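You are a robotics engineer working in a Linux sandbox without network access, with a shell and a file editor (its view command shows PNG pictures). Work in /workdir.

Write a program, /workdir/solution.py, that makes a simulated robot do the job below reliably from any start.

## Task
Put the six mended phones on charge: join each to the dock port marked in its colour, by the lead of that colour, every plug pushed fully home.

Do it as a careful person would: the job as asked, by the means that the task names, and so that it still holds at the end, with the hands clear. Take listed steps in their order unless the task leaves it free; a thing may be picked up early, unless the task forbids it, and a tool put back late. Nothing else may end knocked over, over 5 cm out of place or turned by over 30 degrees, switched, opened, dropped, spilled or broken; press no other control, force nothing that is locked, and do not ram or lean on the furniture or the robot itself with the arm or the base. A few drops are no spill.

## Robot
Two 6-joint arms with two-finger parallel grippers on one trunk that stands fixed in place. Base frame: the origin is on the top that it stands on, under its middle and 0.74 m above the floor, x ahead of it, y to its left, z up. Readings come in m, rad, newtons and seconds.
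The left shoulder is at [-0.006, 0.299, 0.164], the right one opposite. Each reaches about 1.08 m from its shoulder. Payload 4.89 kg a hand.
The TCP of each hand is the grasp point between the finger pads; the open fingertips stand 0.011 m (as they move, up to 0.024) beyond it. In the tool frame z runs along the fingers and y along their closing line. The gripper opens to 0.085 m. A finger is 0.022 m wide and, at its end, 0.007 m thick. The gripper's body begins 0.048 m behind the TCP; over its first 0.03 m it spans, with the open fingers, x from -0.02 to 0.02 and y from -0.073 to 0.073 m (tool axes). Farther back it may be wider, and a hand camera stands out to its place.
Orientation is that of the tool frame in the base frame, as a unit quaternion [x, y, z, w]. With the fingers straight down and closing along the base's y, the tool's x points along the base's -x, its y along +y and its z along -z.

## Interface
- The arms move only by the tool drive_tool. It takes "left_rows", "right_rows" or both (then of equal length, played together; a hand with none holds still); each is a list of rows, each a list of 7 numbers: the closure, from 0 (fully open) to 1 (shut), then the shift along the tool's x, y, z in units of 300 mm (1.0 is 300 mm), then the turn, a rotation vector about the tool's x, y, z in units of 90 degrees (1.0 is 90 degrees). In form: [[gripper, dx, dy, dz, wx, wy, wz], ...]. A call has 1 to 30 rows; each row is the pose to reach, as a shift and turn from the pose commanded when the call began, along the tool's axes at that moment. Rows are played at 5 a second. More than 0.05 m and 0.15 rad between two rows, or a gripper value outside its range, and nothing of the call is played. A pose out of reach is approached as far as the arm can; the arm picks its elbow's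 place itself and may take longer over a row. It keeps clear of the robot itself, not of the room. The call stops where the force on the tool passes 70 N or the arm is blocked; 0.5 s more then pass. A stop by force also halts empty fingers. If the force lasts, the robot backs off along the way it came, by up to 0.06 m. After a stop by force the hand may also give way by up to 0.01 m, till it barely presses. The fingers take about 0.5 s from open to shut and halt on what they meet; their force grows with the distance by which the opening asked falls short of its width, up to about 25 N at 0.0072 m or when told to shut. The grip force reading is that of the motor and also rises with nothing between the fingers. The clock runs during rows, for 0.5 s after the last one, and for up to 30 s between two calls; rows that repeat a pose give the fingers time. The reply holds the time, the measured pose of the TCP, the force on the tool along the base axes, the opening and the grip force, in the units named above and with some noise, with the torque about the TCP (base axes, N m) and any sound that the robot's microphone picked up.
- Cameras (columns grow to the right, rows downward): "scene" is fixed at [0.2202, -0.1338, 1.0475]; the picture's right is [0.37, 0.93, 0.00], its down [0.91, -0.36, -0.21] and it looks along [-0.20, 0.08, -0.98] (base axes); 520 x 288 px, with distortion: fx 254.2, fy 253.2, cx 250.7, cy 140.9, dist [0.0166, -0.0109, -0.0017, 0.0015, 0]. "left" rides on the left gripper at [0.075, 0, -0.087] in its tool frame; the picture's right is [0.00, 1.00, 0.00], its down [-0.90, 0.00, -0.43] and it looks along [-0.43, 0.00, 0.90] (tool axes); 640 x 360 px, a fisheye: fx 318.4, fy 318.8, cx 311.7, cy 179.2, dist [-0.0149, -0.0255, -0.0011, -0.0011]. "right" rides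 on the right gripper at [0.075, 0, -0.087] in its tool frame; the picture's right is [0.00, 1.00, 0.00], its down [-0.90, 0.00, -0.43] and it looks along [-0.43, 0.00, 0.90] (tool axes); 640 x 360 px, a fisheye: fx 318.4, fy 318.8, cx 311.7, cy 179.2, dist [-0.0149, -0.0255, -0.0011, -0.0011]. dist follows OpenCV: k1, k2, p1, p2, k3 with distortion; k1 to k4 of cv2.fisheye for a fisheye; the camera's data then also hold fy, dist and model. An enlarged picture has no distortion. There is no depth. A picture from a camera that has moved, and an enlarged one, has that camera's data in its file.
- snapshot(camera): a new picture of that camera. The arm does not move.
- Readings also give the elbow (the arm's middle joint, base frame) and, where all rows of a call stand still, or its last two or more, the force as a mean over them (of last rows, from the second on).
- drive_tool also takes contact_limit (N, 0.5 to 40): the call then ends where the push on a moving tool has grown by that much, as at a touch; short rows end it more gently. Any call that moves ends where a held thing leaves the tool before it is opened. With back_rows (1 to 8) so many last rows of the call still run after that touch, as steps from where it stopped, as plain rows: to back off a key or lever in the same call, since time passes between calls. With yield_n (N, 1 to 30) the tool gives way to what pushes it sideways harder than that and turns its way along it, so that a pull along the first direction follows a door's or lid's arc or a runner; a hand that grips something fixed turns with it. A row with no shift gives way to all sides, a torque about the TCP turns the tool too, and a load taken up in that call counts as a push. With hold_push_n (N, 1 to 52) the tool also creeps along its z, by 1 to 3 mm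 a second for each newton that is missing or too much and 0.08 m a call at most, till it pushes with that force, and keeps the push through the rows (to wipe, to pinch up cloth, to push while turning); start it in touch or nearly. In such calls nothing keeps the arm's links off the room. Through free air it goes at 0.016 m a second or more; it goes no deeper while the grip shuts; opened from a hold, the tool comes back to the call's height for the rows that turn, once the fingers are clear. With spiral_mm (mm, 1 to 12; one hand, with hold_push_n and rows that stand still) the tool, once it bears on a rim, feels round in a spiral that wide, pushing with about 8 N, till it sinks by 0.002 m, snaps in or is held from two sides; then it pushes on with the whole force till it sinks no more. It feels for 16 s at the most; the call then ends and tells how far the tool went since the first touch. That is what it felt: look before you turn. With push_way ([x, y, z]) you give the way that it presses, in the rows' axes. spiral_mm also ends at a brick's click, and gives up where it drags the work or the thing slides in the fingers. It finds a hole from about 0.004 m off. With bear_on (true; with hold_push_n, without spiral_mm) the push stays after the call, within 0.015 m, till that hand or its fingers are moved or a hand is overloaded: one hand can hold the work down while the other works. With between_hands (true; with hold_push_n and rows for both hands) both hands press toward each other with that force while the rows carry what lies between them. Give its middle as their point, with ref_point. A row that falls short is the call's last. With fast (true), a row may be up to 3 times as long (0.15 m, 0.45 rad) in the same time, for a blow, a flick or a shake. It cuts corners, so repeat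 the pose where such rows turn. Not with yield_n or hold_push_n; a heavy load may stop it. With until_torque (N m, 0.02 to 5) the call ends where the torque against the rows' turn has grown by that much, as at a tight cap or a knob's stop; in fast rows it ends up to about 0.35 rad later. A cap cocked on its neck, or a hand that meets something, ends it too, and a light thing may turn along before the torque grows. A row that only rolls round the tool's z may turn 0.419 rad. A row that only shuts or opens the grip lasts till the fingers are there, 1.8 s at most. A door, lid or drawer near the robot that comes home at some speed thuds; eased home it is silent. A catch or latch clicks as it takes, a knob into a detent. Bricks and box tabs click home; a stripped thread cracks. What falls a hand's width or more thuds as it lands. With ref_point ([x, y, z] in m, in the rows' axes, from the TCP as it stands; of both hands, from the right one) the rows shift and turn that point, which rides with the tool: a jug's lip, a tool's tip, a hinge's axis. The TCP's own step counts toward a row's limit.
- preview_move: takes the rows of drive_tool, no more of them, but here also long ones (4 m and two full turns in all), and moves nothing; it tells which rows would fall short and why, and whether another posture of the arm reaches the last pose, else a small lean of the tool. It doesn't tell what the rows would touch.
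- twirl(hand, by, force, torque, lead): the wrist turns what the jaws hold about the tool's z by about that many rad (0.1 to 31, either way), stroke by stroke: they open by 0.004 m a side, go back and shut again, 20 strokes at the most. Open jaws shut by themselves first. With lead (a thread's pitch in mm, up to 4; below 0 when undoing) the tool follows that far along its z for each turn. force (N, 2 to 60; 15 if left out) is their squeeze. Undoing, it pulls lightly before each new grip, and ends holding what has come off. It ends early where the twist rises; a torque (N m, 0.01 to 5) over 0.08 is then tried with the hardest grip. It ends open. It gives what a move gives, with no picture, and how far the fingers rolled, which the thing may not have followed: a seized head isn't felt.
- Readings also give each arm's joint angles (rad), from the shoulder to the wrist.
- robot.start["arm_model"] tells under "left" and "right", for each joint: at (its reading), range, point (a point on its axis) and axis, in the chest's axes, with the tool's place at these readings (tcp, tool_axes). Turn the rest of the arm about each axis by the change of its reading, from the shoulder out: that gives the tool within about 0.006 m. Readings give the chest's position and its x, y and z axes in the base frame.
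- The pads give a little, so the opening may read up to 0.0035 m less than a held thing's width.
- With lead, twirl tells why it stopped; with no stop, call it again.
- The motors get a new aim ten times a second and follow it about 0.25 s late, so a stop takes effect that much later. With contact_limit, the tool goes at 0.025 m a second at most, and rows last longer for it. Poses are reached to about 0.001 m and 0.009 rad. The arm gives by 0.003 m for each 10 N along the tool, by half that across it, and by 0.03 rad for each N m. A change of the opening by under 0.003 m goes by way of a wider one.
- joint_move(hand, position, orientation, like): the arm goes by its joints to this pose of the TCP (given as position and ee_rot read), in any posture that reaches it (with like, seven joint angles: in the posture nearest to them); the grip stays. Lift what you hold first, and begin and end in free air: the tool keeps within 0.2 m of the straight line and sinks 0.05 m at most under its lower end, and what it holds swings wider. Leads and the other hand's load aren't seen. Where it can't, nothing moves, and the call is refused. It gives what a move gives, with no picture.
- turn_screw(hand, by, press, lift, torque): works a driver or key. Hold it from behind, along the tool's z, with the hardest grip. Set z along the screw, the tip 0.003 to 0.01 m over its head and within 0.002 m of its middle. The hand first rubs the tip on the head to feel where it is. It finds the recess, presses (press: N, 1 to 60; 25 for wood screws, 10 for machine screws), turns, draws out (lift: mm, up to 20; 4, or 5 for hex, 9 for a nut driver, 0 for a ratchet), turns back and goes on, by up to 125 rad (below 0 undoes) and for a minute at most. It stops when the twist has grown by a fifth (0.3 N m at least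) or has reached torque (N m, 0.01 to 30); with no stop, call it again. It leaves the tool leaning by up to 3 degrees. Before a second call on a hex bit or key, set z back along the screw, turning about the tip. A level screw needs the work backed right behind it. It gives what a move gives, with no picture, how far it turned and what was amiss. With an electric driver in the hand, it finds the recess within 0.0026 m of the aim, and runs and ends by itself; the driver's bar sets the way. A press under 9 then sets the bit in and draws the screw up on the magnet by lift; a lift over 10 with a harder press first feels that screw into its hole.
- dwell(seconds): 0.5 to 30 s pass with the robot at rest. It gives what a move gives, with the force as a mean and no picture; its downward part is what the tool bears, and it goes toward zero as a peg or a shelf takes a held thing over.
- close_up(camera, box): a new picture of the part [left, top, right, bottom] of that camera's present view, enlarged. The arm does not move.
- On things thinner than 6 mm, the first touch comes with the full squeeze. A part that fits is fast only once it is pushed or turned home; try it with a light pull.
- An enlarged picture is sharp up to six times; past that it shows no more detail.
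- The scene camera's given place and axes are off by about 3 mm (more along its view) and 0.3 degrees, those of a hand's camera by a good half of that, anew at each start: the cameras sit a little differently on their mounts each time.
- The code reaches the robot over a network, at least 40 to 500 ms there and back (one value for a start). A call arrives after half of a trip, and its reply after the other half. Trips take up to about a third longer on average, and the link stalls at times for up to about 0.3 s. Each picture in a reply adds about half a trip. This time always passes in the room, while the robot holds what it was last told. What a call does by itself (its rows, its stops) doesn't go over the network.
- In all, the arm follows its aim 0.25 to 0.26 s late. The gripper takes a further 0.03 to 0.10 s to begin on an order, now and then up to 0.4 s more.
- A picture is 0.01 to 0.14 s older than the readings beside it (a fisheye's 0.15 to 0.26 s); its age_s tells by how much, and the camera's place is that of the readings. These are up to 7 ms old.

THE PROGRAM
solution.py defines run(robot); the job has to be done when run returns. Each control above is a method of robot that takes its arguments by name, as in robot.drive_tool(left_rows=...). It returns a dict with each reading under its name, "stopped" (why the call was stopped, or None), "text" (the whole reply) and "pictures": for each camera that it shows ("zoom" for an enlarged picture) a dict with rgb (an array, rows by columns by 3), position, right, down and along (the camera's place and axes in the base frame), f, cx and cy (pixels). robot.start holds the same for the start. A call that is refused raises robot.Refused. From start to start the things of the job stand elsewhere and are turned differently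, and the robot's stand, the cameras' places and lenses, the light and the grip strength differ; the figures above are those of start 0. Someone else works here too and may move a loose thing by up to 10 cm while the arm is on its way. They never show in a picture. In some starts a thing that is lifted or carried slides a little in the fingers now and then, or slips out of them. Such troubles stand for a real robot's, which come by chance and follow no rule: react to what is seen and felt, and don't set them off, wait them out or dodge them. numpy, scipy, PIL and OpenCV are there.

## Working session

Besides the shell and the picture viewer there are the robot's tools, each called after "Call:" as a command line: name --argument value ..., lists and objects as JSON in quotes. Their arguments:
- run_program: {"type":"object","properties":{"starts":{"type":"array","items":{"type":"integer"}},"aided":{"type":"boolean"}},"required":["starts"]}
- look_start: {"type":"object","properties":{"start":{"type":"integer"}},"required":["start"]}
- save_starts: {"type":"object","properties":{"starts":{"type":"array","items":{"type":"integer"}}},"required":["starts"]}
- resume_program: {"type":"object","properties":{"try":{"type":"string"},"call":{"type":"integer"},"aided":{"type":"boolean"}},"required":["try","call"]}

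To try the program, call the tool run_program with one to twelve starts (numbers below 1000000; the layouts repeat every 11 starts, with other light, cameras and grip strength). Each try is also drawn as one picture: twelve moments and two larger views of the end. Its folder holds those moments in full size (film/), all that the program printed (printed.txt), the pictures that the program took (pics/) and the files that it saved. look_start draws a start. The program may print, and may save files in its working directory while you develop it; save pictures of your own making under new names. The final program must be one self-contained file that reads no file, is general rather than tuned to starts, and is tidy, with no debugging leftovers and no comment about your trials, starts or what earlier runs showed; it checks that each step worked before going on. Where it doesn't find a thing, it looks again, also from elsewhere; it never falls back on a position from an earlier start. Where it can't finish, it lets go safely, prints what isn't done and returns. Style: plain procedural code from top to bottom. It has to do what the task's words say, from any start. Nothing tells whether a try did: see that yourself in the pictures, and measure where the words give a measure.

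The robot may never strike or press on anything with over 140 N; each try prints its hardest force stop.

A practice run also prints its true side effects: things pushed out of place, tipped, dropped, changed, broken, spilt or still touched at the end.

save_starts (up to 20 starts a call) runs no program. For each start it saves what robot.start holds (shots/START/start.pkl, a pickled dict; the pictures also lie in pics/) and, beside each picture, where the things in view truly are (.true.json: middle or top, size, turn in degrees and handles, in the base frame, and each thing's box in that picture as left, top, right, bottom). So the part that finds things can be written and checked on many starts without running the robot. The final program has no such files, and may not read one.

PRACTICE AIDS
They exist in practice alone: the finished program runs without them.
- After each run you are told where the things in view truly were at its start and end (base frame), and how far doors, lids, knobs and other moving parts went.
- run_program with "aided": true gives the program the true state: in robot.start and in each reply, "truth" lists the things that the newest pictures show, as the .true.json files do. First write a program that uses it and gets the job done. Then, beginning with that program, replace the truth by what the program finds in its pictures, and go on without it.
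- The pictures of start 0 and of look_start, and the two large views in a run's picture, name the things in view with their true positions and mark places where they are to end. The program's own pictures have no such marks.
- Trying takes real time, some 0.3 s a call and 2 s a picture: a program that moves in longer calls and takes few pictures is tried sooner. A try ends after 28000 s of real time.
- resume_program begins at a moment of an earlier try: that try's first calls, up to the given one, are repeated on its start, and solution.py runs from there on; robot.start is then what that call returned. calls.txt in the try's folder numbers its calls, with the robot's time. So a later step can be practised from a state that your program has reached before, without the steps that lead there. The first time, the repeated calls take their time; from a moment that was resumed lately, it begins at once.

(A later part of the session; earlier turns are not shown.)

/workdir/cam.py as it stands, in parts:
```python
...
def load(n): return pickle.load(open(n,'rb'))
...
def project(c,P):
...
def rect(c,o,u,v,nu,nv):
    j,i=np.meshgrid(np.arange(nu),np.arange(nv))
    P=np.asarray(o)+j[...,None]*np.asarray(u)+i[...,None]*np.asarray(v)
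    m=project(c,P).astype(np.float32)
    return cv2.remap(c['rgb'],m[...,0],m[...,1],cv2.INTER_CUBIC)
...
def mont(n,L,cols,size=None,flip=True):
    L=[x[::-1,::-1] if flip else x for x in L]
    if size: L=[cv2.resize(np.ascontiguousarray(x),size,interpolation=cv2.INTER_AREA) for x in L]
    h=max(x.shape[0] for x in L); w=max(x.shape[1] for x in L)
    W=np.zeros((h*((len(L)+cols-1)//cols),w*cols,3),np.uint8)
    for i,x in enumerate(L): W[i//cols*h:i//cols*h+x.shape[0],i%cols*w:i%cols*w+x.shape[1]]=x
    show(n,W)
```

View /workdir/v/a.png

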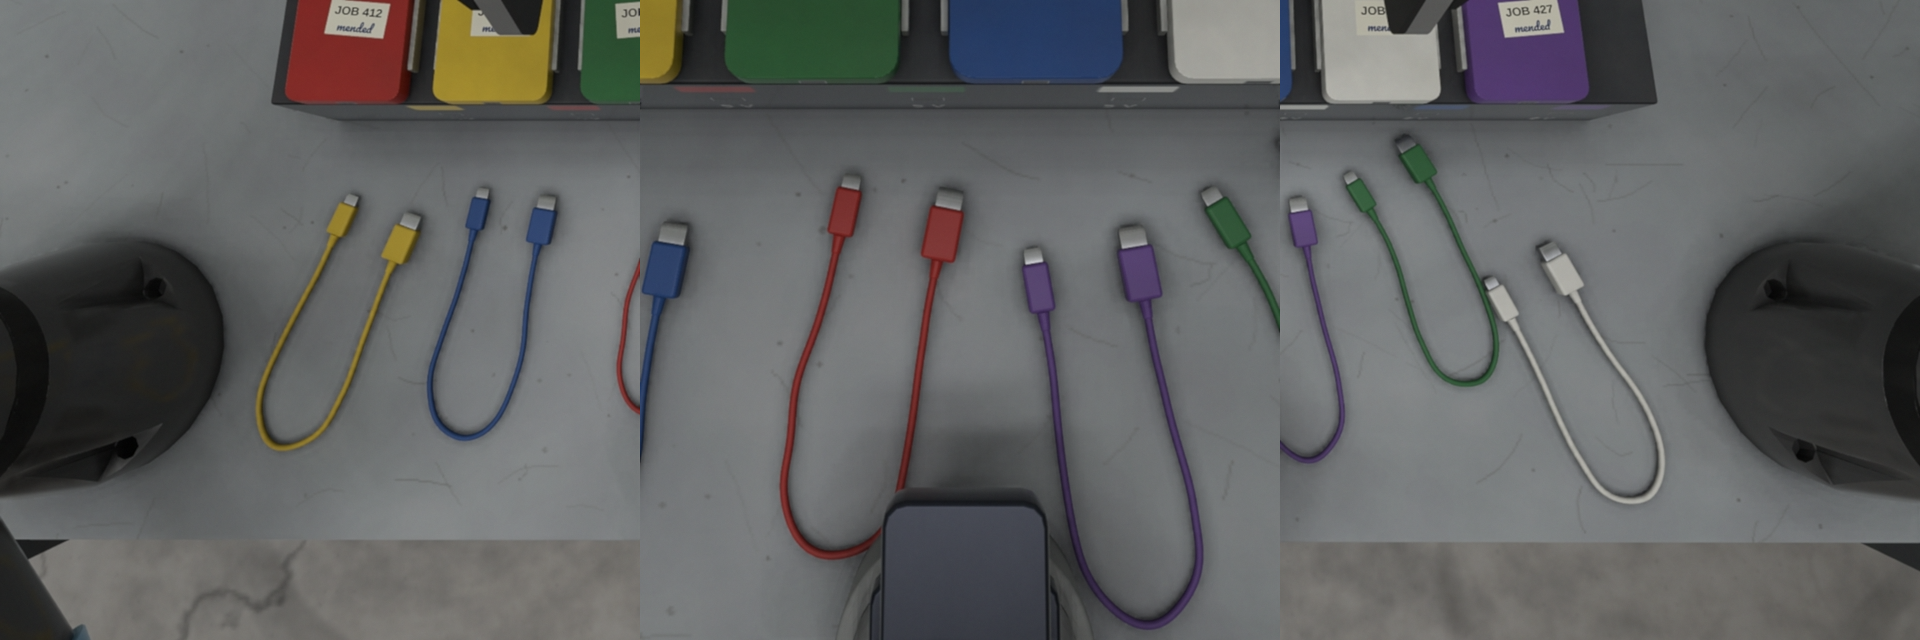

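View /workdir/v/b.png

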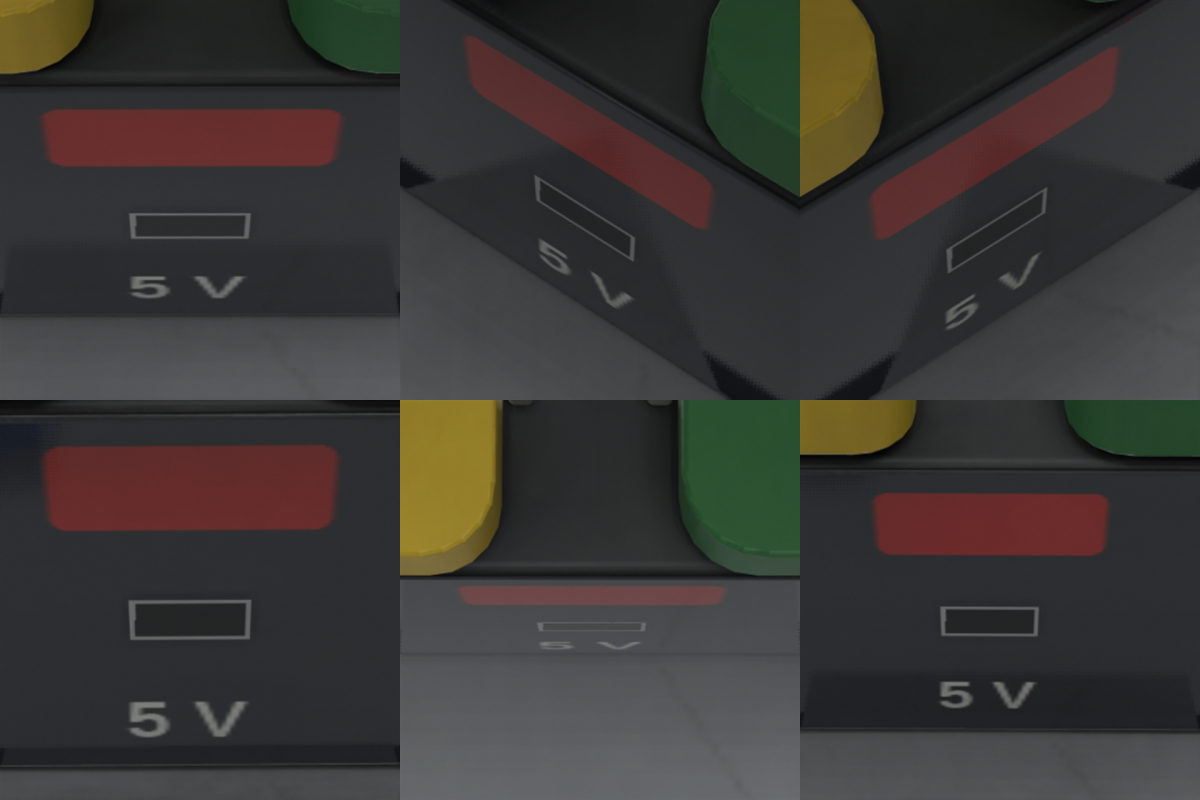

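```bash
cd /workdir; cat > t_cal.py <<'EOF'
from cam import *
from scipy.optimize import least_squares
from scipy.spatial.transform import Rotation as Rot
from scipy import ndimage as ndi
np.set_printoptions(precision=3,suppress=True)
def peak(v):
    i=int(np.clip(np.argmax(v),1,len(v)-2)); d=v[i-1]-2*v[i]+v[i+1]
    return i+(0.5*(v[i-1]-v[i+1])/d if d<0 else 0)
def rim(c,P,w,h,t=0.00065,span=0.012,name=None):
    s=0.0001; n=int(span/s); nu=2*(n+int(w/2/s)); nv=2*(n+int(h/2/s))
    u=np.array([0,-s,0]); v=np.array([0,0,-s]); o=P-u*nu/2-v*nv/2
    im=rect(c,o,u,v,nu,nv); g=im.min(2).astype(np.float32)
    best=(-1,)
    for k in np.arange(0.92,1.081,0.02):
        W,H,T=w*k/s,h*k/s,t*k/s
        tw,th=2*int(W/2+5),2*int(H/2+5)
        x=np.abs(np.arange(tw)-tw/2+.5); y=np.abs(np.arange(th)-th/2+.5)
        box=lambda a,b:np.outer(np.clip(b/2-y+.5,0,1),np.clip(a/2-x+.5,0,1))
        tp=(box(W,H)-box(W-2*T,H-2*T)).astype(np.float32)
        r=cv2.matchTemplate(g,tp,cv2.TM_CCOEFF_NORMED); _,m,_,l=cv2.minMaxLoc(r)
        if m>best[0]: best=(m,l[0]+tw/2-.5,l[1]+th/2-.5,W,H,T)
    m,cu,cv_,W,H,T=best
    g=ndi.gaussian_filter(g,0.7); E={}
    for nm,off in (('in',-T),('out',0)):
      e=[]
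      for ax,sg in ((0,-1),(0,1),(1,-1),(1,1)):
        d=np.arange(-4,4.01,0.25); r0=(W,H)[ax]/2+off; L=(H,W)[ax]/2-T-3
        a=sg*(r0+d)[:,None]; b=np.linspace(-L,L,40)[None]
        a,b=np.broadcast_arrays(a,b)
        pr=ndi.map_coordinates(g,[cv_+(b,a)[ax],cu+(a,b)[ax]],order=3).mean(1)
        gr=np.gradient(pr)*(1 if nm=='in' else -1)
        e.append((cu,cv_)[ax]+sg*(r0-4+0.25*peak(gr)))
      E[nm]=np.array(e)
    return m,E,o,u,v
if __name__=='__main__':
  d='runs/010_start0/'; C=[load(d+'c%d.pkl'%i) for i in range(6)]
  obs=[]
  for c in C:
    m,E,o,u,v=rim(c,np.array([0.2205,0.103,0.027]),0.0146,0.0069)
    print(round(m,2),[(k,np.array([e[1]-e[0],e[3]-e[2],(e[0]+e[1])/2,(e[2]+e[3])/2])/10) for k,e in E.items()])
    e=(E['in']+E['out'])/2
    obs.append([project(c,o+u*e[i]+v*e[j]) for i in (0,1) for j in (2,3)])
  def fix(c,x):
    R=c['R']; dR=R@Rot.from_rotvec(x[3:6]).as_matrix()@R.T
    return dict(c,position=c['position']+R@x[:3],right=dR@c['right'],down=dR@c['down'],along=dR@c['along'])
  def res(x,use):
    r=[]
    for i in use:
        c=C[i]; Q=[x[6:9]+np.array([0,a*x[9]/2,b*x[10]/2]) for a in (1,-1) for b in (1,-1)]
        r+=list(((project(fix(c,x),np.array(Q))-obs[i])/1.0).ravel())
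    return np.r_[r,x[:3]/0.003,x[3:6]/0.003]
  for use in ([0,1,2,3,4,5],[0,1,2,3,5],[1,2,3,5],[0,1,2,3]):
    o=least_squares(res,np.r_[np.zeros(6),0.2205,0.103,0.027,0.014,0.0063],args=(use,),x_scale=0.001)
    print(o.x*1000,np.sqrt(np.mean(o.fun[:-6]**2))); print('  sd',np.sqrt(np.diag(np.linalg.inv(o.jac.T@o.jac)))*1000)
  for c in C: print(c['R'].T@(c['position']-c['tcp'])*1000)
EOF
python3 t_cal.py
```

```text
0.95 [('in', array([13.465,  5.829, 18.458, 19.895])), ('out', array([14.779,  7.056, 18.414, 19.862]))]
0.94 [('in', array([13.452,  5.748, 17.552, 19.735])), ('out', array([14.814,  7.101, 17.511, 19.743]))]
0.92 [('in', array([13.585,  5.828, 19.656, 21.568])), ('out', array([14.934,  7.195, 19.599, 21.578]))]
0.95 [('in', array([13.211,  5.713, 18.421, 16.53 ])), ('out', array([14.537,  6.932, 18.366, 16.529]))]
0.26 [('in', array([14.448,  5.833, 18.153, 19.066])), ('out', array([15.406,  7.714, 18.37 , 18.591]))]
0.93 [('in', array([13.306,  5.675, 18.246, 18.053])), ('out', array([14.643,  6.994, 18.204, 18.045]))]
[  2.476   1.47  -18.662   3.42   35.851   2.791 219.011 104.553  23.617
  15.431   7.387] 3.9525996193628576
  sd [0.288 0.253 1.149 1.545 2.1   1.268 0.051 0.055 0.192 0.099 0.103]
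[  0.933   1.326  -5.141   3.488  -2.598   1.654 219.045 104.512  29.789
  13.966   6.333] 0.25060054298215234
  sd [0.333 0.221 1.238 1.551 2.495 1.42  0.047 0.051 0.281 0.111 0.096]
[  1.004   1.281  -5.396   3.181  -2.137   1.755 219.045 104.52   29.721
  13.992   6.347] 0.21028535625978054
  sd [0.34  0.231 1.286 1.657 2.574 1.501 0.048 0.051 0.29  0.114 0.101]
[ -0.756   0.63   -3.073   0.36   -0.659  -0.755 219.067 104.504  30.338
  13.73    6.252] 0.24006913879721253
  sd [1.251 0.474 1.969 2.537 2.866 2.014 0.049 0.05  0.487 0.208 0.122]
[ 75.427   0.173 -86.751]
[ 75.525   0.371 -86.424]
[ 75.801  -0.136 -86.902]
[ 75.729   0.161 -87.116]
[ 75.281   0.206 -86.827]
[ 75.556   0.47  -86.961]
```

```bash
cd /workdir; ls; cat lib2.py; cat cam.py
```

```text
cam.py
kin.py
lib0.py
lib1.py
lib2.py
pics
runs
shots
solution.py
start0
t_cal.py
v
import numpy as np, cv2, pickle, time
from scipy.spatial.transform import Rotation as Rot
np.set_printoptions(precision=4,suppress=True,linewidth=200)
DOWN=np.array([[-1.,0,0],[0,1,0],[0,0,-1]])
S={}
def Rz(a): return Rot.from_rotvec([0,0,a]).as_matrix()
def Ry(a): return Rot.from_rotvec([0,a,0]).as_matrix()
def Rx(a): return Rot.from_rotvec([a,0,0]).as_matrix()
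def meas(h):
    r=S['last']; return np.array(r[h+'_position']),Rot.from_quat(r[h+'_ee_rot']).as_matrix()
def init(robot):
    S['r']=robot; S['last']=robot.start
    for h in ('left','right'):
        p,R=meas(h)
        S[h]=dict(p=p,R=R,n=1,g=float(np.clip(1-robot.start[h+'_width']/0.085,0,1)) if robot.start[h+'_grip_force']<5 else 1.0)
def clo(w): return float(np.clip(1-w/0.085,0,1))
def rows_for(h,poses,g):
    s=S[h]
    return [[float(g),*map(float,s['R'].T@(p-s['p'])/0.3),*map(float,Rot.from_matrix(s['R'].T@R).as_rotvec()/(np.pi/2))] for p,R in poses]
def play(h,poses,g=None,quiet=False,**kw):
    s=S[h]; g=s['g'] if g is None else g; t0=time.time()
    for i in range(0,len(poses),30):
        part=poses[i:i+30]; p0=s['p']
        r=S['r'].drive_tool(**{h+'_rows':rows_for(h,part,g)},**kw)
        S['last']=r; s['g']=g
        mp,mR=meas(h); p,R=part[-1]
        trav=np.linalg.norm(p-p0)
        if r['stopped'] and 'contact_limit' in kw:
            d=(p-p0)/trav; s['p']=p0+d*((mp-p0)@d); s['R']=R; break
        if r['stopped'] or np.linalg.norm(mp-p)>0.008 or 'hold_push_n' in kw:
            s['p'],s['R'],s['n']=mp,mR,1; break
        s['n']=1+1/(1/s['n']+(trav/0.15)**2); k=1/s['n']
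        if np.linalg.norm(r[h+'_force'])>2.5: k=0
        s['p']=p+k*(mp-p); s['R']=Rot.from_rotvec(k*Rot.from_matrix(mR@R.T).as_rotvec()).as_matrix()@R
    extra=[l for l in r['text'].split('\n') if not l.startswith(('left_','right_','t:','chest','left joints','right joints','stopped in'))]
    if not quiet: print('go',h,np.round(p,4),'err',np.round((mp-p)*1000,1),np.round(np.degrees(Rot.from_matrix(mR@R.T).as_rotvec()),1),'F',r[h+'_force'],'M',r[h+'_moment'],'w',r[h+'_width'],r[h+'_grip_force'],(r['stopped'] or '')[:60],'t',r['t'],'real',round(time.time()-t0,1),extra)
    return r
def line(a,b,step=0.03,rstep=0.13,smooth=True):
    (p0,R0),(p,R)=a,b; p=np.array(p,float)
    w=Rot.from_matrix(R@R0.T).as_rotvec()
    n=max(1,int(np.ceil(max(np.linalg.norm(p-p0)/step,np.linalg.norm(w)/rstep)*(1.55 if smooth else 1))))
    u=np.arange(1,n+1)/n
    if smooth: u=u*u*(3-2*u)
    return [(p0+(p-p0)*k,Rot.from_rotvec(w*k).as_matrix()@R0) for k in u]
def go(h,p,R=None,g=None,step=0.04,hold=0,smooth=True,**kw):
    s=S[h]; P=line((s['p'],s['R']),(p,s['R'] if R is None else R),step,smooth=smooth)
    return play(h,P+[P[-1]]*hold,g,**kw)
def via(h,pts,R=None,step=0.025,**kw):
    s=S[h]; a=(s['p'],s['R']); P=[]
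    for p in pts:
        P+=line(a,(p,a[1] if R is None else R),step,smooth=False); a=P[-1]
    return play(h,P,**kw)
def swing(h,ang,rad,z,yaw):
    s=S[h]; sg=1 if h=='left' else -1; b=np.array([0.06,0.42*sg,0])
    d=s['p']-b; a0=np.arctan2(d[1],d[0]); r0=np.hypot(d[0],d[1]); y0=np.arctan2(-s['R'][1,0],-s['R'][0,0])
    n=int(np.ceil(max(abs(ang-a0)*max(rad,r0)+abs(rad-r0)+abs(z-d[2]),abs(yaw-y0)*0.3)/0.04))+1
    P=[]
    for k in np.arange(1,n+1)/n:
        a=a0+(ang-a0)*k; r=r0+(rad-r0)*k
        P.append((b+[r*np.cos(a),r*np.sin(a),d[2]+(z-d[2])*k],Rz(y0+(yaw-y0)*k)@DOWN))
    return play(h,P)
def park(h):
    sg=1 if h=='left' else -1
    go(h,[0.3,sg*0.2,0.3],DOWN)
    return swing(h,sg*1.9,0.32,0.3,sg*1.9)
def save(name,pic,h=None):
    d=dict(pic)
    if h in('left','right'): d['tcp'],d['R']=meas(h); d['width']=S['last'][h+'_width']
    d['truth']=S.get('truth')
    pickle.dump(d,open(name+'.pkl','wb'))
def project(c,P):
    Q=(np.asarray(P,float)-c['position'])@np.array([c['right'],c['down'],c['along']]).T
    x,y,z=Q
    r=np.hypot(x,y)+1e-12; t=np.arctan2(r,z); k=c['dist']; t2=t*t
    d=t*(1+t2*(k[0]+t2*(k[1]+t2*(k[2]+t2*k[3]))))
    return np.array([c['cx']+c['f']*d*x/r,c['cy']+c['fy']*d*y/r])
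def snap(h,name):
    r=S['r'].snapshot(camera=h); c=r['pictures'][h]; S['truth']=r.get('truth'); save(name,c,h); return c
def zoombox(h,box,name):
    r=S['r'].close_up(camera=h,box=box); S['truth']=r.get('truth'); save(name,r['pictures']['zoom'],h)
def zoom(h,c,P,half,name):
    u,v=project(c,P)
    zoombox(h,[int(u-half),int(v-half),int(u+half),int(v+half)],name)
def truth(col,show=True):
    t=S['truth'] or []; t=t['things'] if isinstance(t,dict) else t; o={}
    for x in t:
        if col in x['name'] and 'plug' in x['name']:
            o[x['name'].split()[1]]=x
            if show: print('   ',x['name'],x['centre'],x['yaw'],x.get('tilt'),x['foot_top_z'])
    return o
def prev(h,poses,tag=''):
    t=S['r'].preview_move(**{h+'_rows':rows_for(h,poses,0.7)})['text'].replace('\n',' | ')
    return t
import numpy as np, cv2, pickle
def load(n): return pickle.load(open(n,'rb'))
def axes(c): return np.array([c['right'],c['down'],c['along']],float)
def project(c,P):
    Q=(np.asarray(P,float)-c['position'])@axes(c).T
    x,y,z=Q[...,0],Q[...,1],Q[...,2]
    m=c.get('model')
    if m=='fisheye':
        r=np.hypot(x,y)+1e-12; t=np.arctan2(r,z); k=c['dist']; t2=t*t
        d=t*(1+t2*(k[0]+t2*(k[1]+t2*(k[2]+t2*k[3]))))
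        return np.stack([c['cx']+c['f']*d*x/r,c['cy']+c['fy']*d*y/r],-1)
    x=x/z;y=y/z
    if m=='radial':
        k1,k2,p1,p2,k3=c['dist']; r2=x*x+y*y; s=1+r2*(k1+r2*(k2+r2*k3))
        x,y=x*s+2*p1*x*y+p2*(r2+2*x*x),y*s+p1*(r2+2*y*y)+2*p2*x*y
    return np.stack([c['cx']+c['f']*x,c['cy']+c.get('fy',c['f'])*y],-1)
def ray(c,uv):
    uv=np.asarray(uv,float); x=(uv[...,0]-c['cx'])/c['f']; y=(uv[...,1]-c['cy'])/c.get('fy',c['f'])
    if c.get('model')=='fisheye':
        d=np.hypot(x,y)+1e-12; t=d.copy(); k=c['dist']
        for _ in range(12):
            t2=t*t; t=d/(1+t2*(k[0]+t2*(k[1]+t2*(k[2]+t2*k[3]))))
        v=np.stack([np.sin(t)*x/d,np.sin(t)*y/d,np.cos(t)],-1)
    else:
        v=np.stack([x,y,np.ones_like(x)],-1); v/=np.linalg.norm(v,axis=-1,keepdims=True)
    return v@axes(c)
def tri(obs):
    A=np.zeros((3,3));b=np.zeros(3)
    for c,uv in obs:
        d=ray(c,uv);M=np.eye(3)-np.outer(d,d);A+=M;b+=M@c['position']
    return np.linalg.solve(A,b)
def rect(c,o,u,v,nu,nv):
    j,i=np.meshgrid(np.arange(nu),np.arange(nv))
    P=np.asarray(o)+j[...,None]*np.asarray(u)+i[...,None]*np.asarray(v)
    m=project(c,P).astype(np.float32)
    return cv2.remap(c['rgb'],m[...,0],m[...,1],cv2.INTER_CUBIC)
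def show(n,im): cv2.imwrite('/workdir/v/'+n+'.png',np.ascontiguousarray(im[...,::-1]) if im.ndim==3 else im)
def mont(n,L,cols,size=None,flip=True):
    L=[x[::-1,::-1] if flip else x for x in L]
    if size: L=[cv2.resize(np.ascontiguousarray(x),size,interpolation=cv2.INTER_AREA) for x in L]
    h=max(x.shape[0] for x in L); w=max(x.shape[1] for x in L)
    W=np.zeros((h*((len(L)+cols-1)//cols),w*cols,3),np.uint8)
    for i,x in enumerate(L): W[i//cols*h:i//cols*h+x.shape[0],i%cols*w:i%cols*w+x.shape[1]]=x
    show(n,W)
```

```bash
cd /workdir; cat t_cal.py; cat kin.py; ls runs runs/010_start0 runs/008_start0; cat runs/008_start0/calls.txt
```

```text
from cam import *
from scipy.optimize import least_squares
from scipy.spatial.transform import Rotation as Rot
from scipy import ndimage as ndi
np.set_printoptions(precision=3,suppress=True)
def peak(v):
    i=int(np.clip(np.argmax(v),1,len(v)-2)); d=v[i-1]-2*v[i]+v[i+1]
    return i+(0.5*(v[i-1]-v[i+1])/d if d<0 else 0)
def rim(c,P,w,h,t=0.00065,span=0.012,name=None):
    s=0.0001; n=int(span/s); nu=2*(n+int(w/2/s)); nv=2*(n+int(h/2/s))
    u=np.array([0,-s,0]); v=np.array([0,0,-s]); o=P-u*nu/2-v*nv/2
    im=rect(c,o,u,v,nu,nv); g=im.min(2).astype(np.float32)
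    best=(-1,)
    for k in np.arange(0.92,1.081,0.02):
        W,H,T=w*k/s,h*k/s,t*k/s
        tw,th=2*int(W/2+5),2*int(H/2+5)
        x=np.abs(np.arange(tw)-tw/2+.5); y=np.abs(np.arange(th)-th/2+.5)
        box=lambda a,b:np.outer(np.clip(b/2-y+.5,0,1),np.clip(a/2-x+.5,0,1))
        tp=(box(W,H)-box(W-2*T,H-2*T)).astype(np.float32)
        r=cv2.matchTemplate(g,tp,cv2.TM_CCOEFF_NORMED); _,m,_,l=cv2.minMaxLoc(r)
        if m>best[0]: best=(m,l[0]+tw/2-.5,l[1]+th/2-.5,W,H,T)
    m,cu,cv_,W,H,T=best
    g=ndi.gaussian_filter(g,0.7); E={}
    for nm,off in (('in',-T),('out',0)):
      e=[]
      for ax,sg in ((0,-1),(0,1),(1,-1),(1,1)):
        d=np.arange(-4,4.01,0.25); r0=(W,H)[ax]/2+off; L=(H,W)[ax]/2-T-3
        a=sg*(r0+d)[:,None]; b=np.linspace(-L,L,40)[None]
        a,b=np.broadcast_arrays(a,b)
        pr=ndi.map_coordinates(g,[cv_+(b,a)[ax],cu+(a,b)[ax]],order=3).mean(1)
        gr=np.gradient(pr)*(1 if nm=='in' else -1)
        e.append((cu,cv_)[ax]+sg*(r0-4+0.25*peak(gr)))
      E[nm]=np.array(e)
    return m,E,o,u,v
if __name__=='__main__':
  d='runs/010_start0/'; C=[load(d+'c%d.pkl'%i) for i in range(6)]
  obs=[]
  for c in C:
    m,E,o,u,v=rim(c,np.array([0.2205,0.103,0.027]),0.0146,0.0069)
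    print(round(m,2),[(k,np.array([e[1]-e[0],e[3]-e[2],(e[0]+e[1])/2,(e[2]+e[3])/2])/10) for k,e in E.items()])
    e=(E['in']+E['out'])/2
    obs.append([project(c,o+u*e[i]+v*e[j]) for i in (0,1) for j in (2,3)])
  def fix(c,x):
    R=c['R']; dR=R@Rot.from_rotvec(x[3:6]).as_matrix()@R.T
    return dict(c,position=c['position']+R@x[:3],right=dR@c['right'],down=dR@c['down'],along=dR@c['along'])
  def res(x,use):
    r=[]
    for i in use:
        c=C[i]; Q=[x[6:9]+np.array([0,a*x[9]/2,b*x[10]/2]) for a in (1,-1) for b in (1,-1)]
        r+=list(((project(fix(c,x),np.array(Q))-obs[i])/1.0).ravel())
    return np.r_[r,x[:3]/0.003,x[3:6]/0.003]
  for use in ([0,1,2,3,4,5],[0,1,2,3,5],[1,2,3,5],[0,1,2,3]):
    o=least_squares(res,np.r_[np.zeros(6),0.2205,0.103,0.027,0.014,0.0063],args=(use,),x_scale=0.001)
    print(o.x*1000,np.sqrt(np.mean(o.fun[:-6]**2))); print('  sd',np.sqrt(np.diag(np.linalg.inv(o.jac.T@o.jac)))*1000)
  for c in C: print(c['R'].T@(c['position']-c['tcp'])*1000)
import numpy as np
from scipy.spatial.transform import Rotation as Rot
def fk(model,q,chest=np.array([0,0,0.164])):
    R=np.eye(3); t=np.zeros(3); pts=[]
    for i in range(7):
        p=np.array(model['point'][i]); a=np.array(model['axis'][i])
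        pts.append(R@p+t+chest)
        if np.any(a):
            Ri=Rot.from_rotvec(a/np.linalg.norm(a)*(q[i]-model['at'][i])).as_matrix()
            t=R@(p-Ri@p)+t; R=R@Ri
    return R@np.array(model['tcp'])+t+chest, R@np.array(model['tool_axes']).T, pts
runs:
002_start1
003_start0
004_start0
005_start0
006_start0
007_start0
008_start0
009_start0
010_start0

runs/008_start0:
a1.pkl
a2.pkl
a3.pkl
a4.pkl
calls.txt
film
film.png
pics
printed.txt
s1.pkl
s2.pkl
solution.py
z1.pkl

runs/010_start0:
c0.pkl
c1.pkl
c2.pkl
c3.pkl
c4.pkl
c5.pkl
calls.txt
f0.pkl
f1.pkl
f2.pkl
f3.pkl
f4.pkl
f5.pkl
film
film.png
o0.pkl
o1.pkl
o2.pkl
o3.pkl
pics
prev.pkl
printed.txt
solution.py
1 1.8 s drive_tool
2 7.7 s drive_tool
3 9.7 s drive_tool
4 12.2 s drive_tool
5 13.0 s drive_tool
6 14.4 s drive_tool
7 17.4 s drive_tool
8 17.4 s close_up
9 19.8 s drive_tool
10 21.4 s dwell
11 21.4 s snapshot
12 21.5 s close_up
13 23.9 s drive_tool
14 24.0 s snapshot
15 26.4 s drive_tool
16 26.4 s snapshot
17 30.2 s drive_tool
18 30.3 s snapshot
19 31.1 s drive_tool
20 31.2 s close_up
21 32.0 s drive_tool
```

View /workdir/start0/pics/000_scene.png

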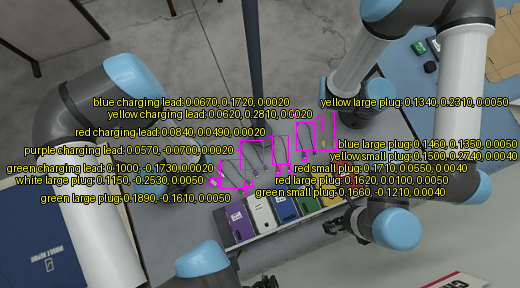

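```bash
cd /workdir; ls v | head -80; ls shots/0 shots/0/pics; cat runs/008_start0/solution.py | sed -n '/^def run/,$p'
```

```text
a.png
all.png
alll.png
b.png
c.png
s0.png
s1.png
shots/0:
pics
start.pkl

shots/0/pics:
000_left.json
000_left.png
000_left.true.json
000_right.json
000_right.png
000_right.true.json
000_scene.json
000_scene.png
000_scene.true.json
def run(robot):
    init(robot)
    r=park('right'); print(r['right_joint angles'])
    h='left'
    go(h,[0.25,0.2,0.25],DOWN)
    a=np.radians(-9); f=np.array([np.cos(a),np.sin(a),0]); R=Rz(a)@DOWN
    c=np.array([0.146,0.135,0])-0.003*f
    go(h,c+[0,0,0.05],R,g=clo(0.028))
    go(h,c+[0,0,0.0255],R)
    go(h,c+[0,0,0.0255],R,g=1,hold=3)
    print('grasp z',meas(h)[0])
    via(h,[c+[0,0,0.2],[0.2,0.135,0.34]],DOWN,step=0.03)
    zoombox('scene',[200,100,400,270],'s1'); truth('blue')
    via(h,[[0.37,-0.05,0.39]],DOWN,step=0.03)
    S['last']=robot.dwell(seconds=1)
    snap(h,'a1'); truth('blue')
    zoombox('scene',[170,120,338,288],'s2'); truth('blue')
    via(h,[[0.37,-0.05,0.335],[0.32,-0.05,0.30]],DOWN,step=0.015)
    snap(h,'a2'); truth('blue')
    via(h,[[0.22,-0.06,0.22]],DOWN,step=0.015)
    snap(h,'a3'); truth('blue')
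    via(h,[[0.16,-0.12,0.14],[0.17,-0.162,0.08],[0.17,-0.162,0.047]],DOWN,step=0.015)
    snap(h,'a4'); truth('blue')
    go(h,[0.188,-0.162,0.047])
    zoombox(h,[252,190,372,310],'z1'); truth('blue')
    go(h,[0.188,-0.162,0.047])
```

```bash
cd /workdir; python -c "
from cam import *
L=[load('runs/008_start0/z1.pkl')['rgb']]+[load('runs/010_start0/%s.pkl'%n)['rgb'] for n in ('o0','o1','o2','c0','c5')]
mont('a',L,3,(640,640))
"
```

```text
(no output)
```

View /workdir/v/a.png

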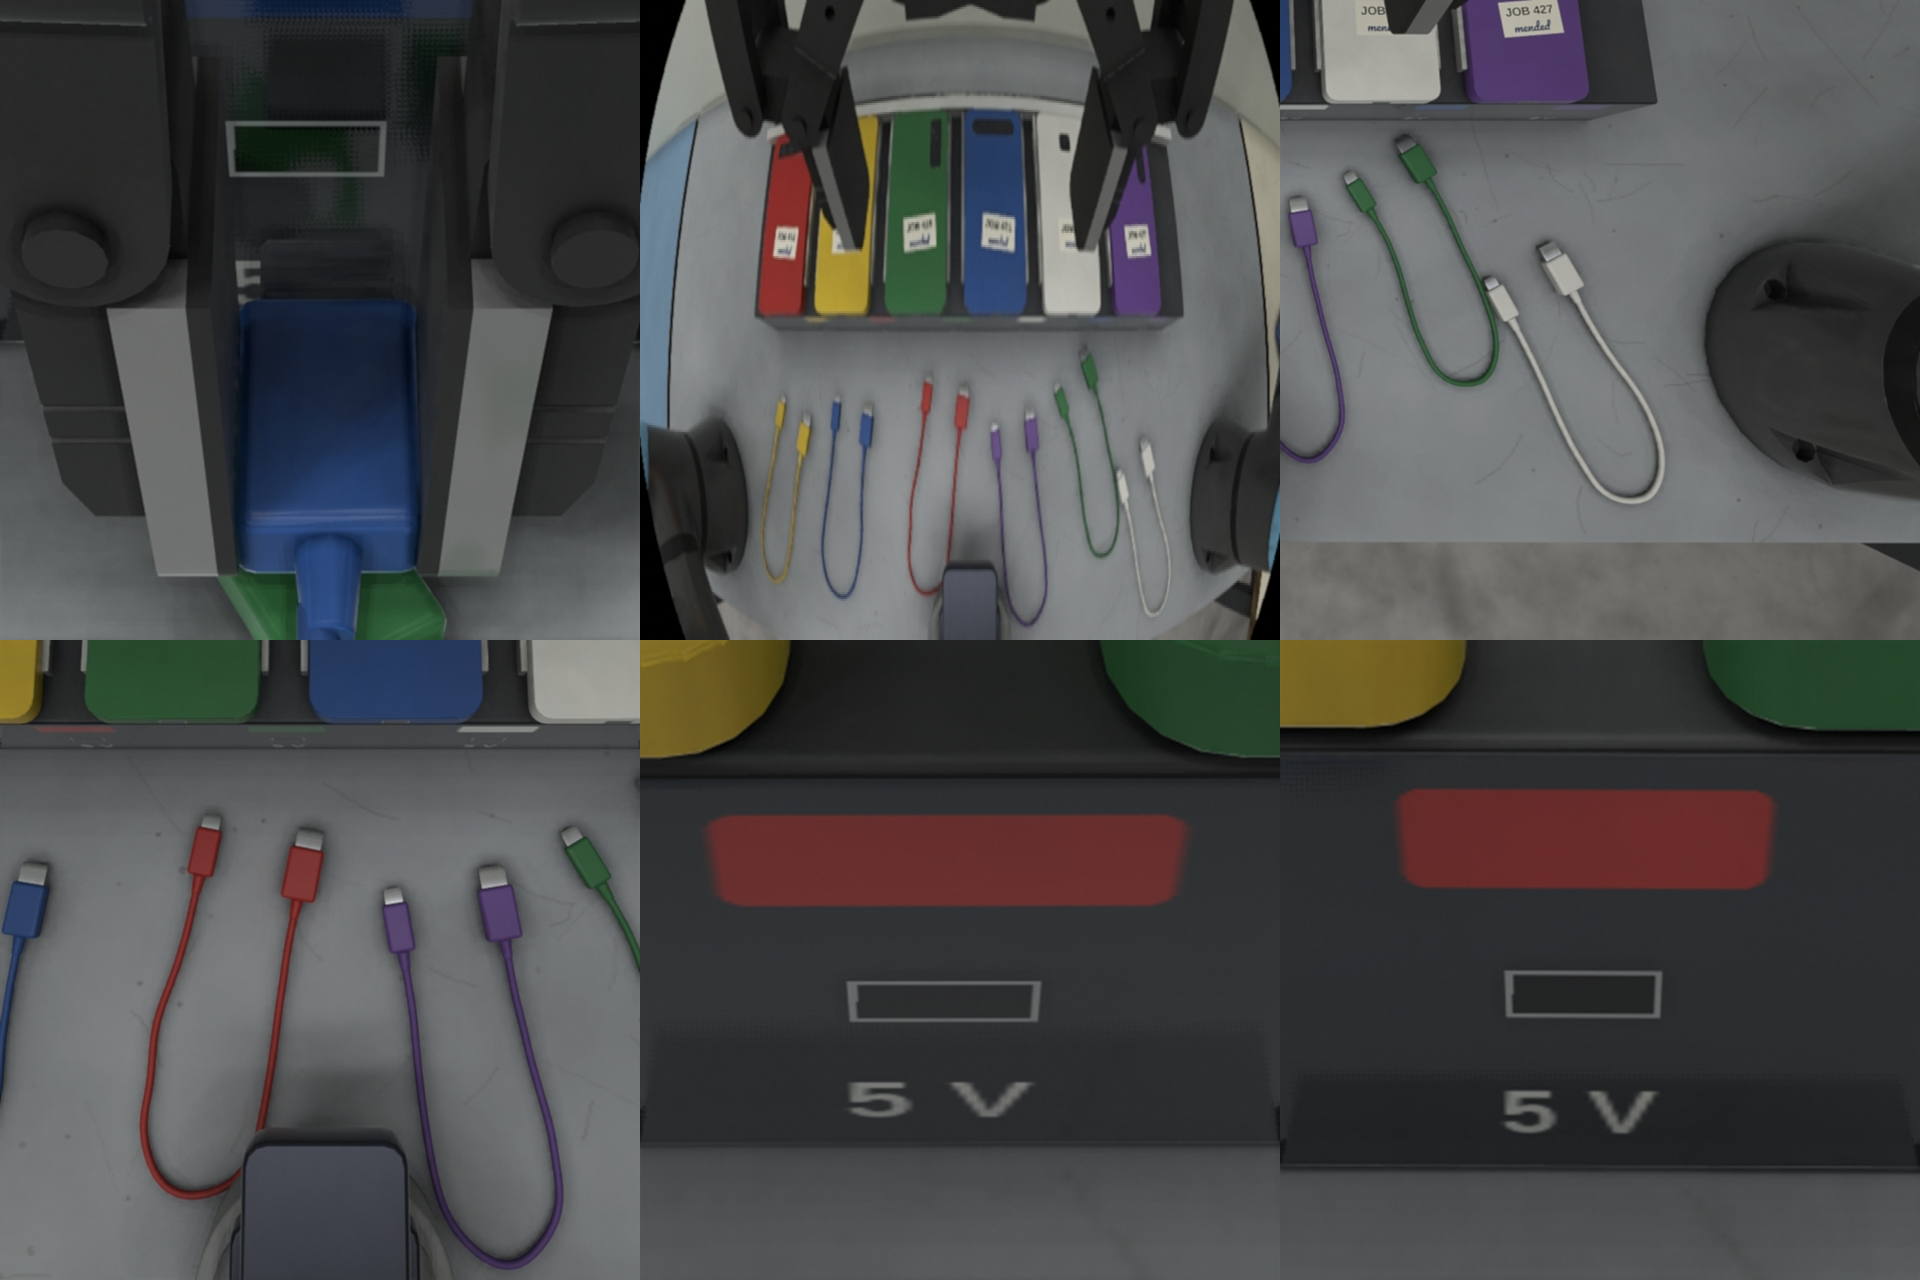

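```bash
cd /workdir; cat > t1.py <<'E'
from t_cal import *
c=load('runs/008_start0/z1.pkl')
x=np.array([0.9,1.3,-5.1,3.5,-2.6,1.7])/1000
def fix(c,x):
    R=c['R']; dR=R@Rot.from_rotvec(x[3:6]).as_matrix()@R.T
    return dict(c,position=c['position']+R@x[:3],right=dR@c['right'],down=dR@c['down'],along=dR@c['along'])
c2=fix(c,x)
print(c['tcp'],c['width'],Rot.from_matrix(c['R']).as_quat())
for X in (0.217,0.219,0.221):
  m,E,o,u,v=rim(c2,np.array([X,-0.16,0.03]),0.0146,0.0069)
  e=(E['in']+E['out'])/2
  print(m,(o+u*(e[0]+e[1])/2+v*(e[2]+e[3])/2)*1000,(e[1]-e[0])/10,(e[3]-e[2])/10)
print([t for t in (c['truth']['things'] if isinstance(c['truth'],dict) else c['truth']) if 'blue' in t['name']])
E
python t1.py; cat runs/008_start0/printed.txt | cut -c1-250
```

```text
[ 0.189 -0.161  0.047] 0.0161 [0. 1. 0. 0.]
0.8834084272384644 [ 217.    -158.485   33.101] 13.533184453010563 6.110789549350739
0.8791055083274841 [ 219.    -158.466   31.083] 13.785840606689453 6.215132892131805
0.8878558278083801 [ 221.    -158.441   29.062] 14.049149266719814 6.32861294746399
[{'name': 'blue charging lead', 'centre': [0.099, -0.125, 0.009], 'corners': [[0.051, -0.113, 0.005], [0.061, -0.153, 0.005], [0.174, -0.161, 0.026], [0.151, -0.062, 0.004]], 'top_z': 0.026}, {'name': 'blue small plug', 'centre': [0.166, -0.056, 0.004], 'size': [0.012, 0.007, 0.036], 'yaw': -66.0, 'tilt': 89, 'foot_top_z': [0.0, 0.007]}, {'name': 'blue large plug', 'centre': [0.192, -0.161, 0.026], 'size': [0.016, 0.009, 0.041], 'yaw': -90.0, 'tilt': 89, 'foot_top_z': [0.021, 0.031]}]
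go right [ 0.3 -0.2  0.3] err [-0.2 -0.1  0.5] [ 0.1 -0.1 -0. ] F [-0.4, 0.3, 0.5] M [0.01, 0.02, -0.01] w 0.0851 0.1  t 1.8 real 1.1 []
go right [-0.0435 -0.7228  0.3   ] err [ 0.1 -1.1 -3. ] [-0.1  0.1  0.1] F [0.5, 0.0, -0.3] M [0.03, 0.0, 0.01] w 0.0851 0.1  t 7.7 real 3.3 []
[-2.328, -0.49, 0.0, 2.061, 1.573, 1.571, -0.431]
go left [0.25 0.2  0.25] err [-1.2 -1.3 -1.5] [-0.1 -0.1  0.1] F [-0.1, 0.4, -0.3] M [0.01, -0.01, 0.02] w 0.0852 0.0  t 9.7 real 1.8 []
go left [0.143  0.1355 0.05  ] err [0.5 1.  0.7] [0.5 0.1 0.1] F [-0.3, -0.1, 0.6] M [0.02, 0.02, 0.0] w 0.0282 0.1  t 12.2 real 1.4 []
go left [0.143  0.1355 0.0255] err [-0.8  0.2  1.1] [-0.4 -0.1 -0.1] F [-0.5, -0.1, -0.7] M [0.0, 0.03, 0.04] w 0.0282 0.1  t 13.0 real 0.5 []
go left [0.143  0.1355 0.0255] err [-0.1  0.2 -0.4] [-0.4 -0.1 -0.1] F [0.3, -0.2, 0.0] M [0.01, -0.04, -0.01] w 0.0161 24.4  t 14.4 real 1.6 []
grasp z [0.1429 0.1357 0.0251]
go left [0.2   0.135 0.34 ] err [-1.   1.8 -0.7] [-0.1 -0.   0. ] F [-0.3, 0.0, 0.2] M [-0.06, 0.0, -0.01] w 0.0161 24.4  t 17.4 real 3.9 []
    blue small plug [0.106, 0.137, 0.068] 63.0 4 [0.049, 0.086]
    blue large plug [0.202, 0.137, 0.318] -90.0 90 [0.314, 0.323]
go left [ 0.37 -0.05  0.39] err [ 1.1  0.9 -0.2] [ 0.1  0.  -0. ] F [-0.8, -0.2, 0.2] M [0.02, 0.02, 0.02] w 0.0161 24.6  t 19.8 real 3.0 []
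    blue small plug [0.289, -0.042, 0.116] 68.0 4 [0.097, 0.135]
    blue large plug [0.374, -0.049, 0.369] -90.0 90 [0.365, 0.374]
    blue small plug [0.289, -0.041, 0.116] 68.0 4 [0.097, 0.135]
    blue large plug [0.374, -0.049, 0.369] -90.0 90 [0.365, 0.374]
go left [ 0.32 -0.05  0.3 ] err [-0.3 -2.6 -1.2] [-0.  -0.1 -0. ] F [-0.1, -0.2, -0.4] M [-0.04, 0.02, -0.01] w 0.0161 24.8  t 23.9 real 2.8 []
    blue small plug [0.284, -0.036, 0.091] 36.0 43 [0.073, 0.109]
    blue large plug [0.323, -0.052, 0.279] -90.0 90 [0.274, 0.283]
go left [ 0.22 -0.06  0.22] err [-0.3 -1.   3.2] [-0. -0.  0.] F [-1.2, 0.2, 0.1] M [-0.05, 0.02, -0.01] w 0.0161 25.1  t 26.4 real 3.0 []
    blue small plug [0.274, -0.032, 0.082] -67.0 87 [0.075, 0.089]
    blue large plug [0.223, -0.061, 0.202] -90.0 90 [0.198, 0.207]
go left [ 0.17  -0.162  0.047] err [-0.2  0.5 -1.6] [0. 0. 0.] F [0.3, 0.2, 0.2] M [-0.02, 0.01, -0.03] w 0.0161 25.2  t 30.2 real 4.6 []
    blue small plug [0.166, -0.056, 0.004] -65.0 89 [0.0, 0.007]
    blue large plug [0.173, -0.161, 0.025] -90.0 89 [0.02, 0.03]
go left [ 0.188 -0.162  0.047] err [ 0.8  0.6 -0.2] [0. 0. 0.] F [0.1, 0.4, -0.8] M [-0.02, -0.01, 0.03] w 0.0161 24.6  t 31.1 real 1.1 []
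    blue small plug [0.166, -0.056, 0.004] -66.0 89 [0.0, 0.007]
    blue large plug [0.192, -0.161, 0.026] -90.0 89 [0.021, 0.031]
go left [ 0.188 -0.162  0.047] err [ 0.7 -0.2  0.7] [0. 0. 0.] F [0.3, 0.1, -0.1] M [0.01, 0.0, 0.02] w 0.0161 25.1  t 32.0 real 1.0 []
```

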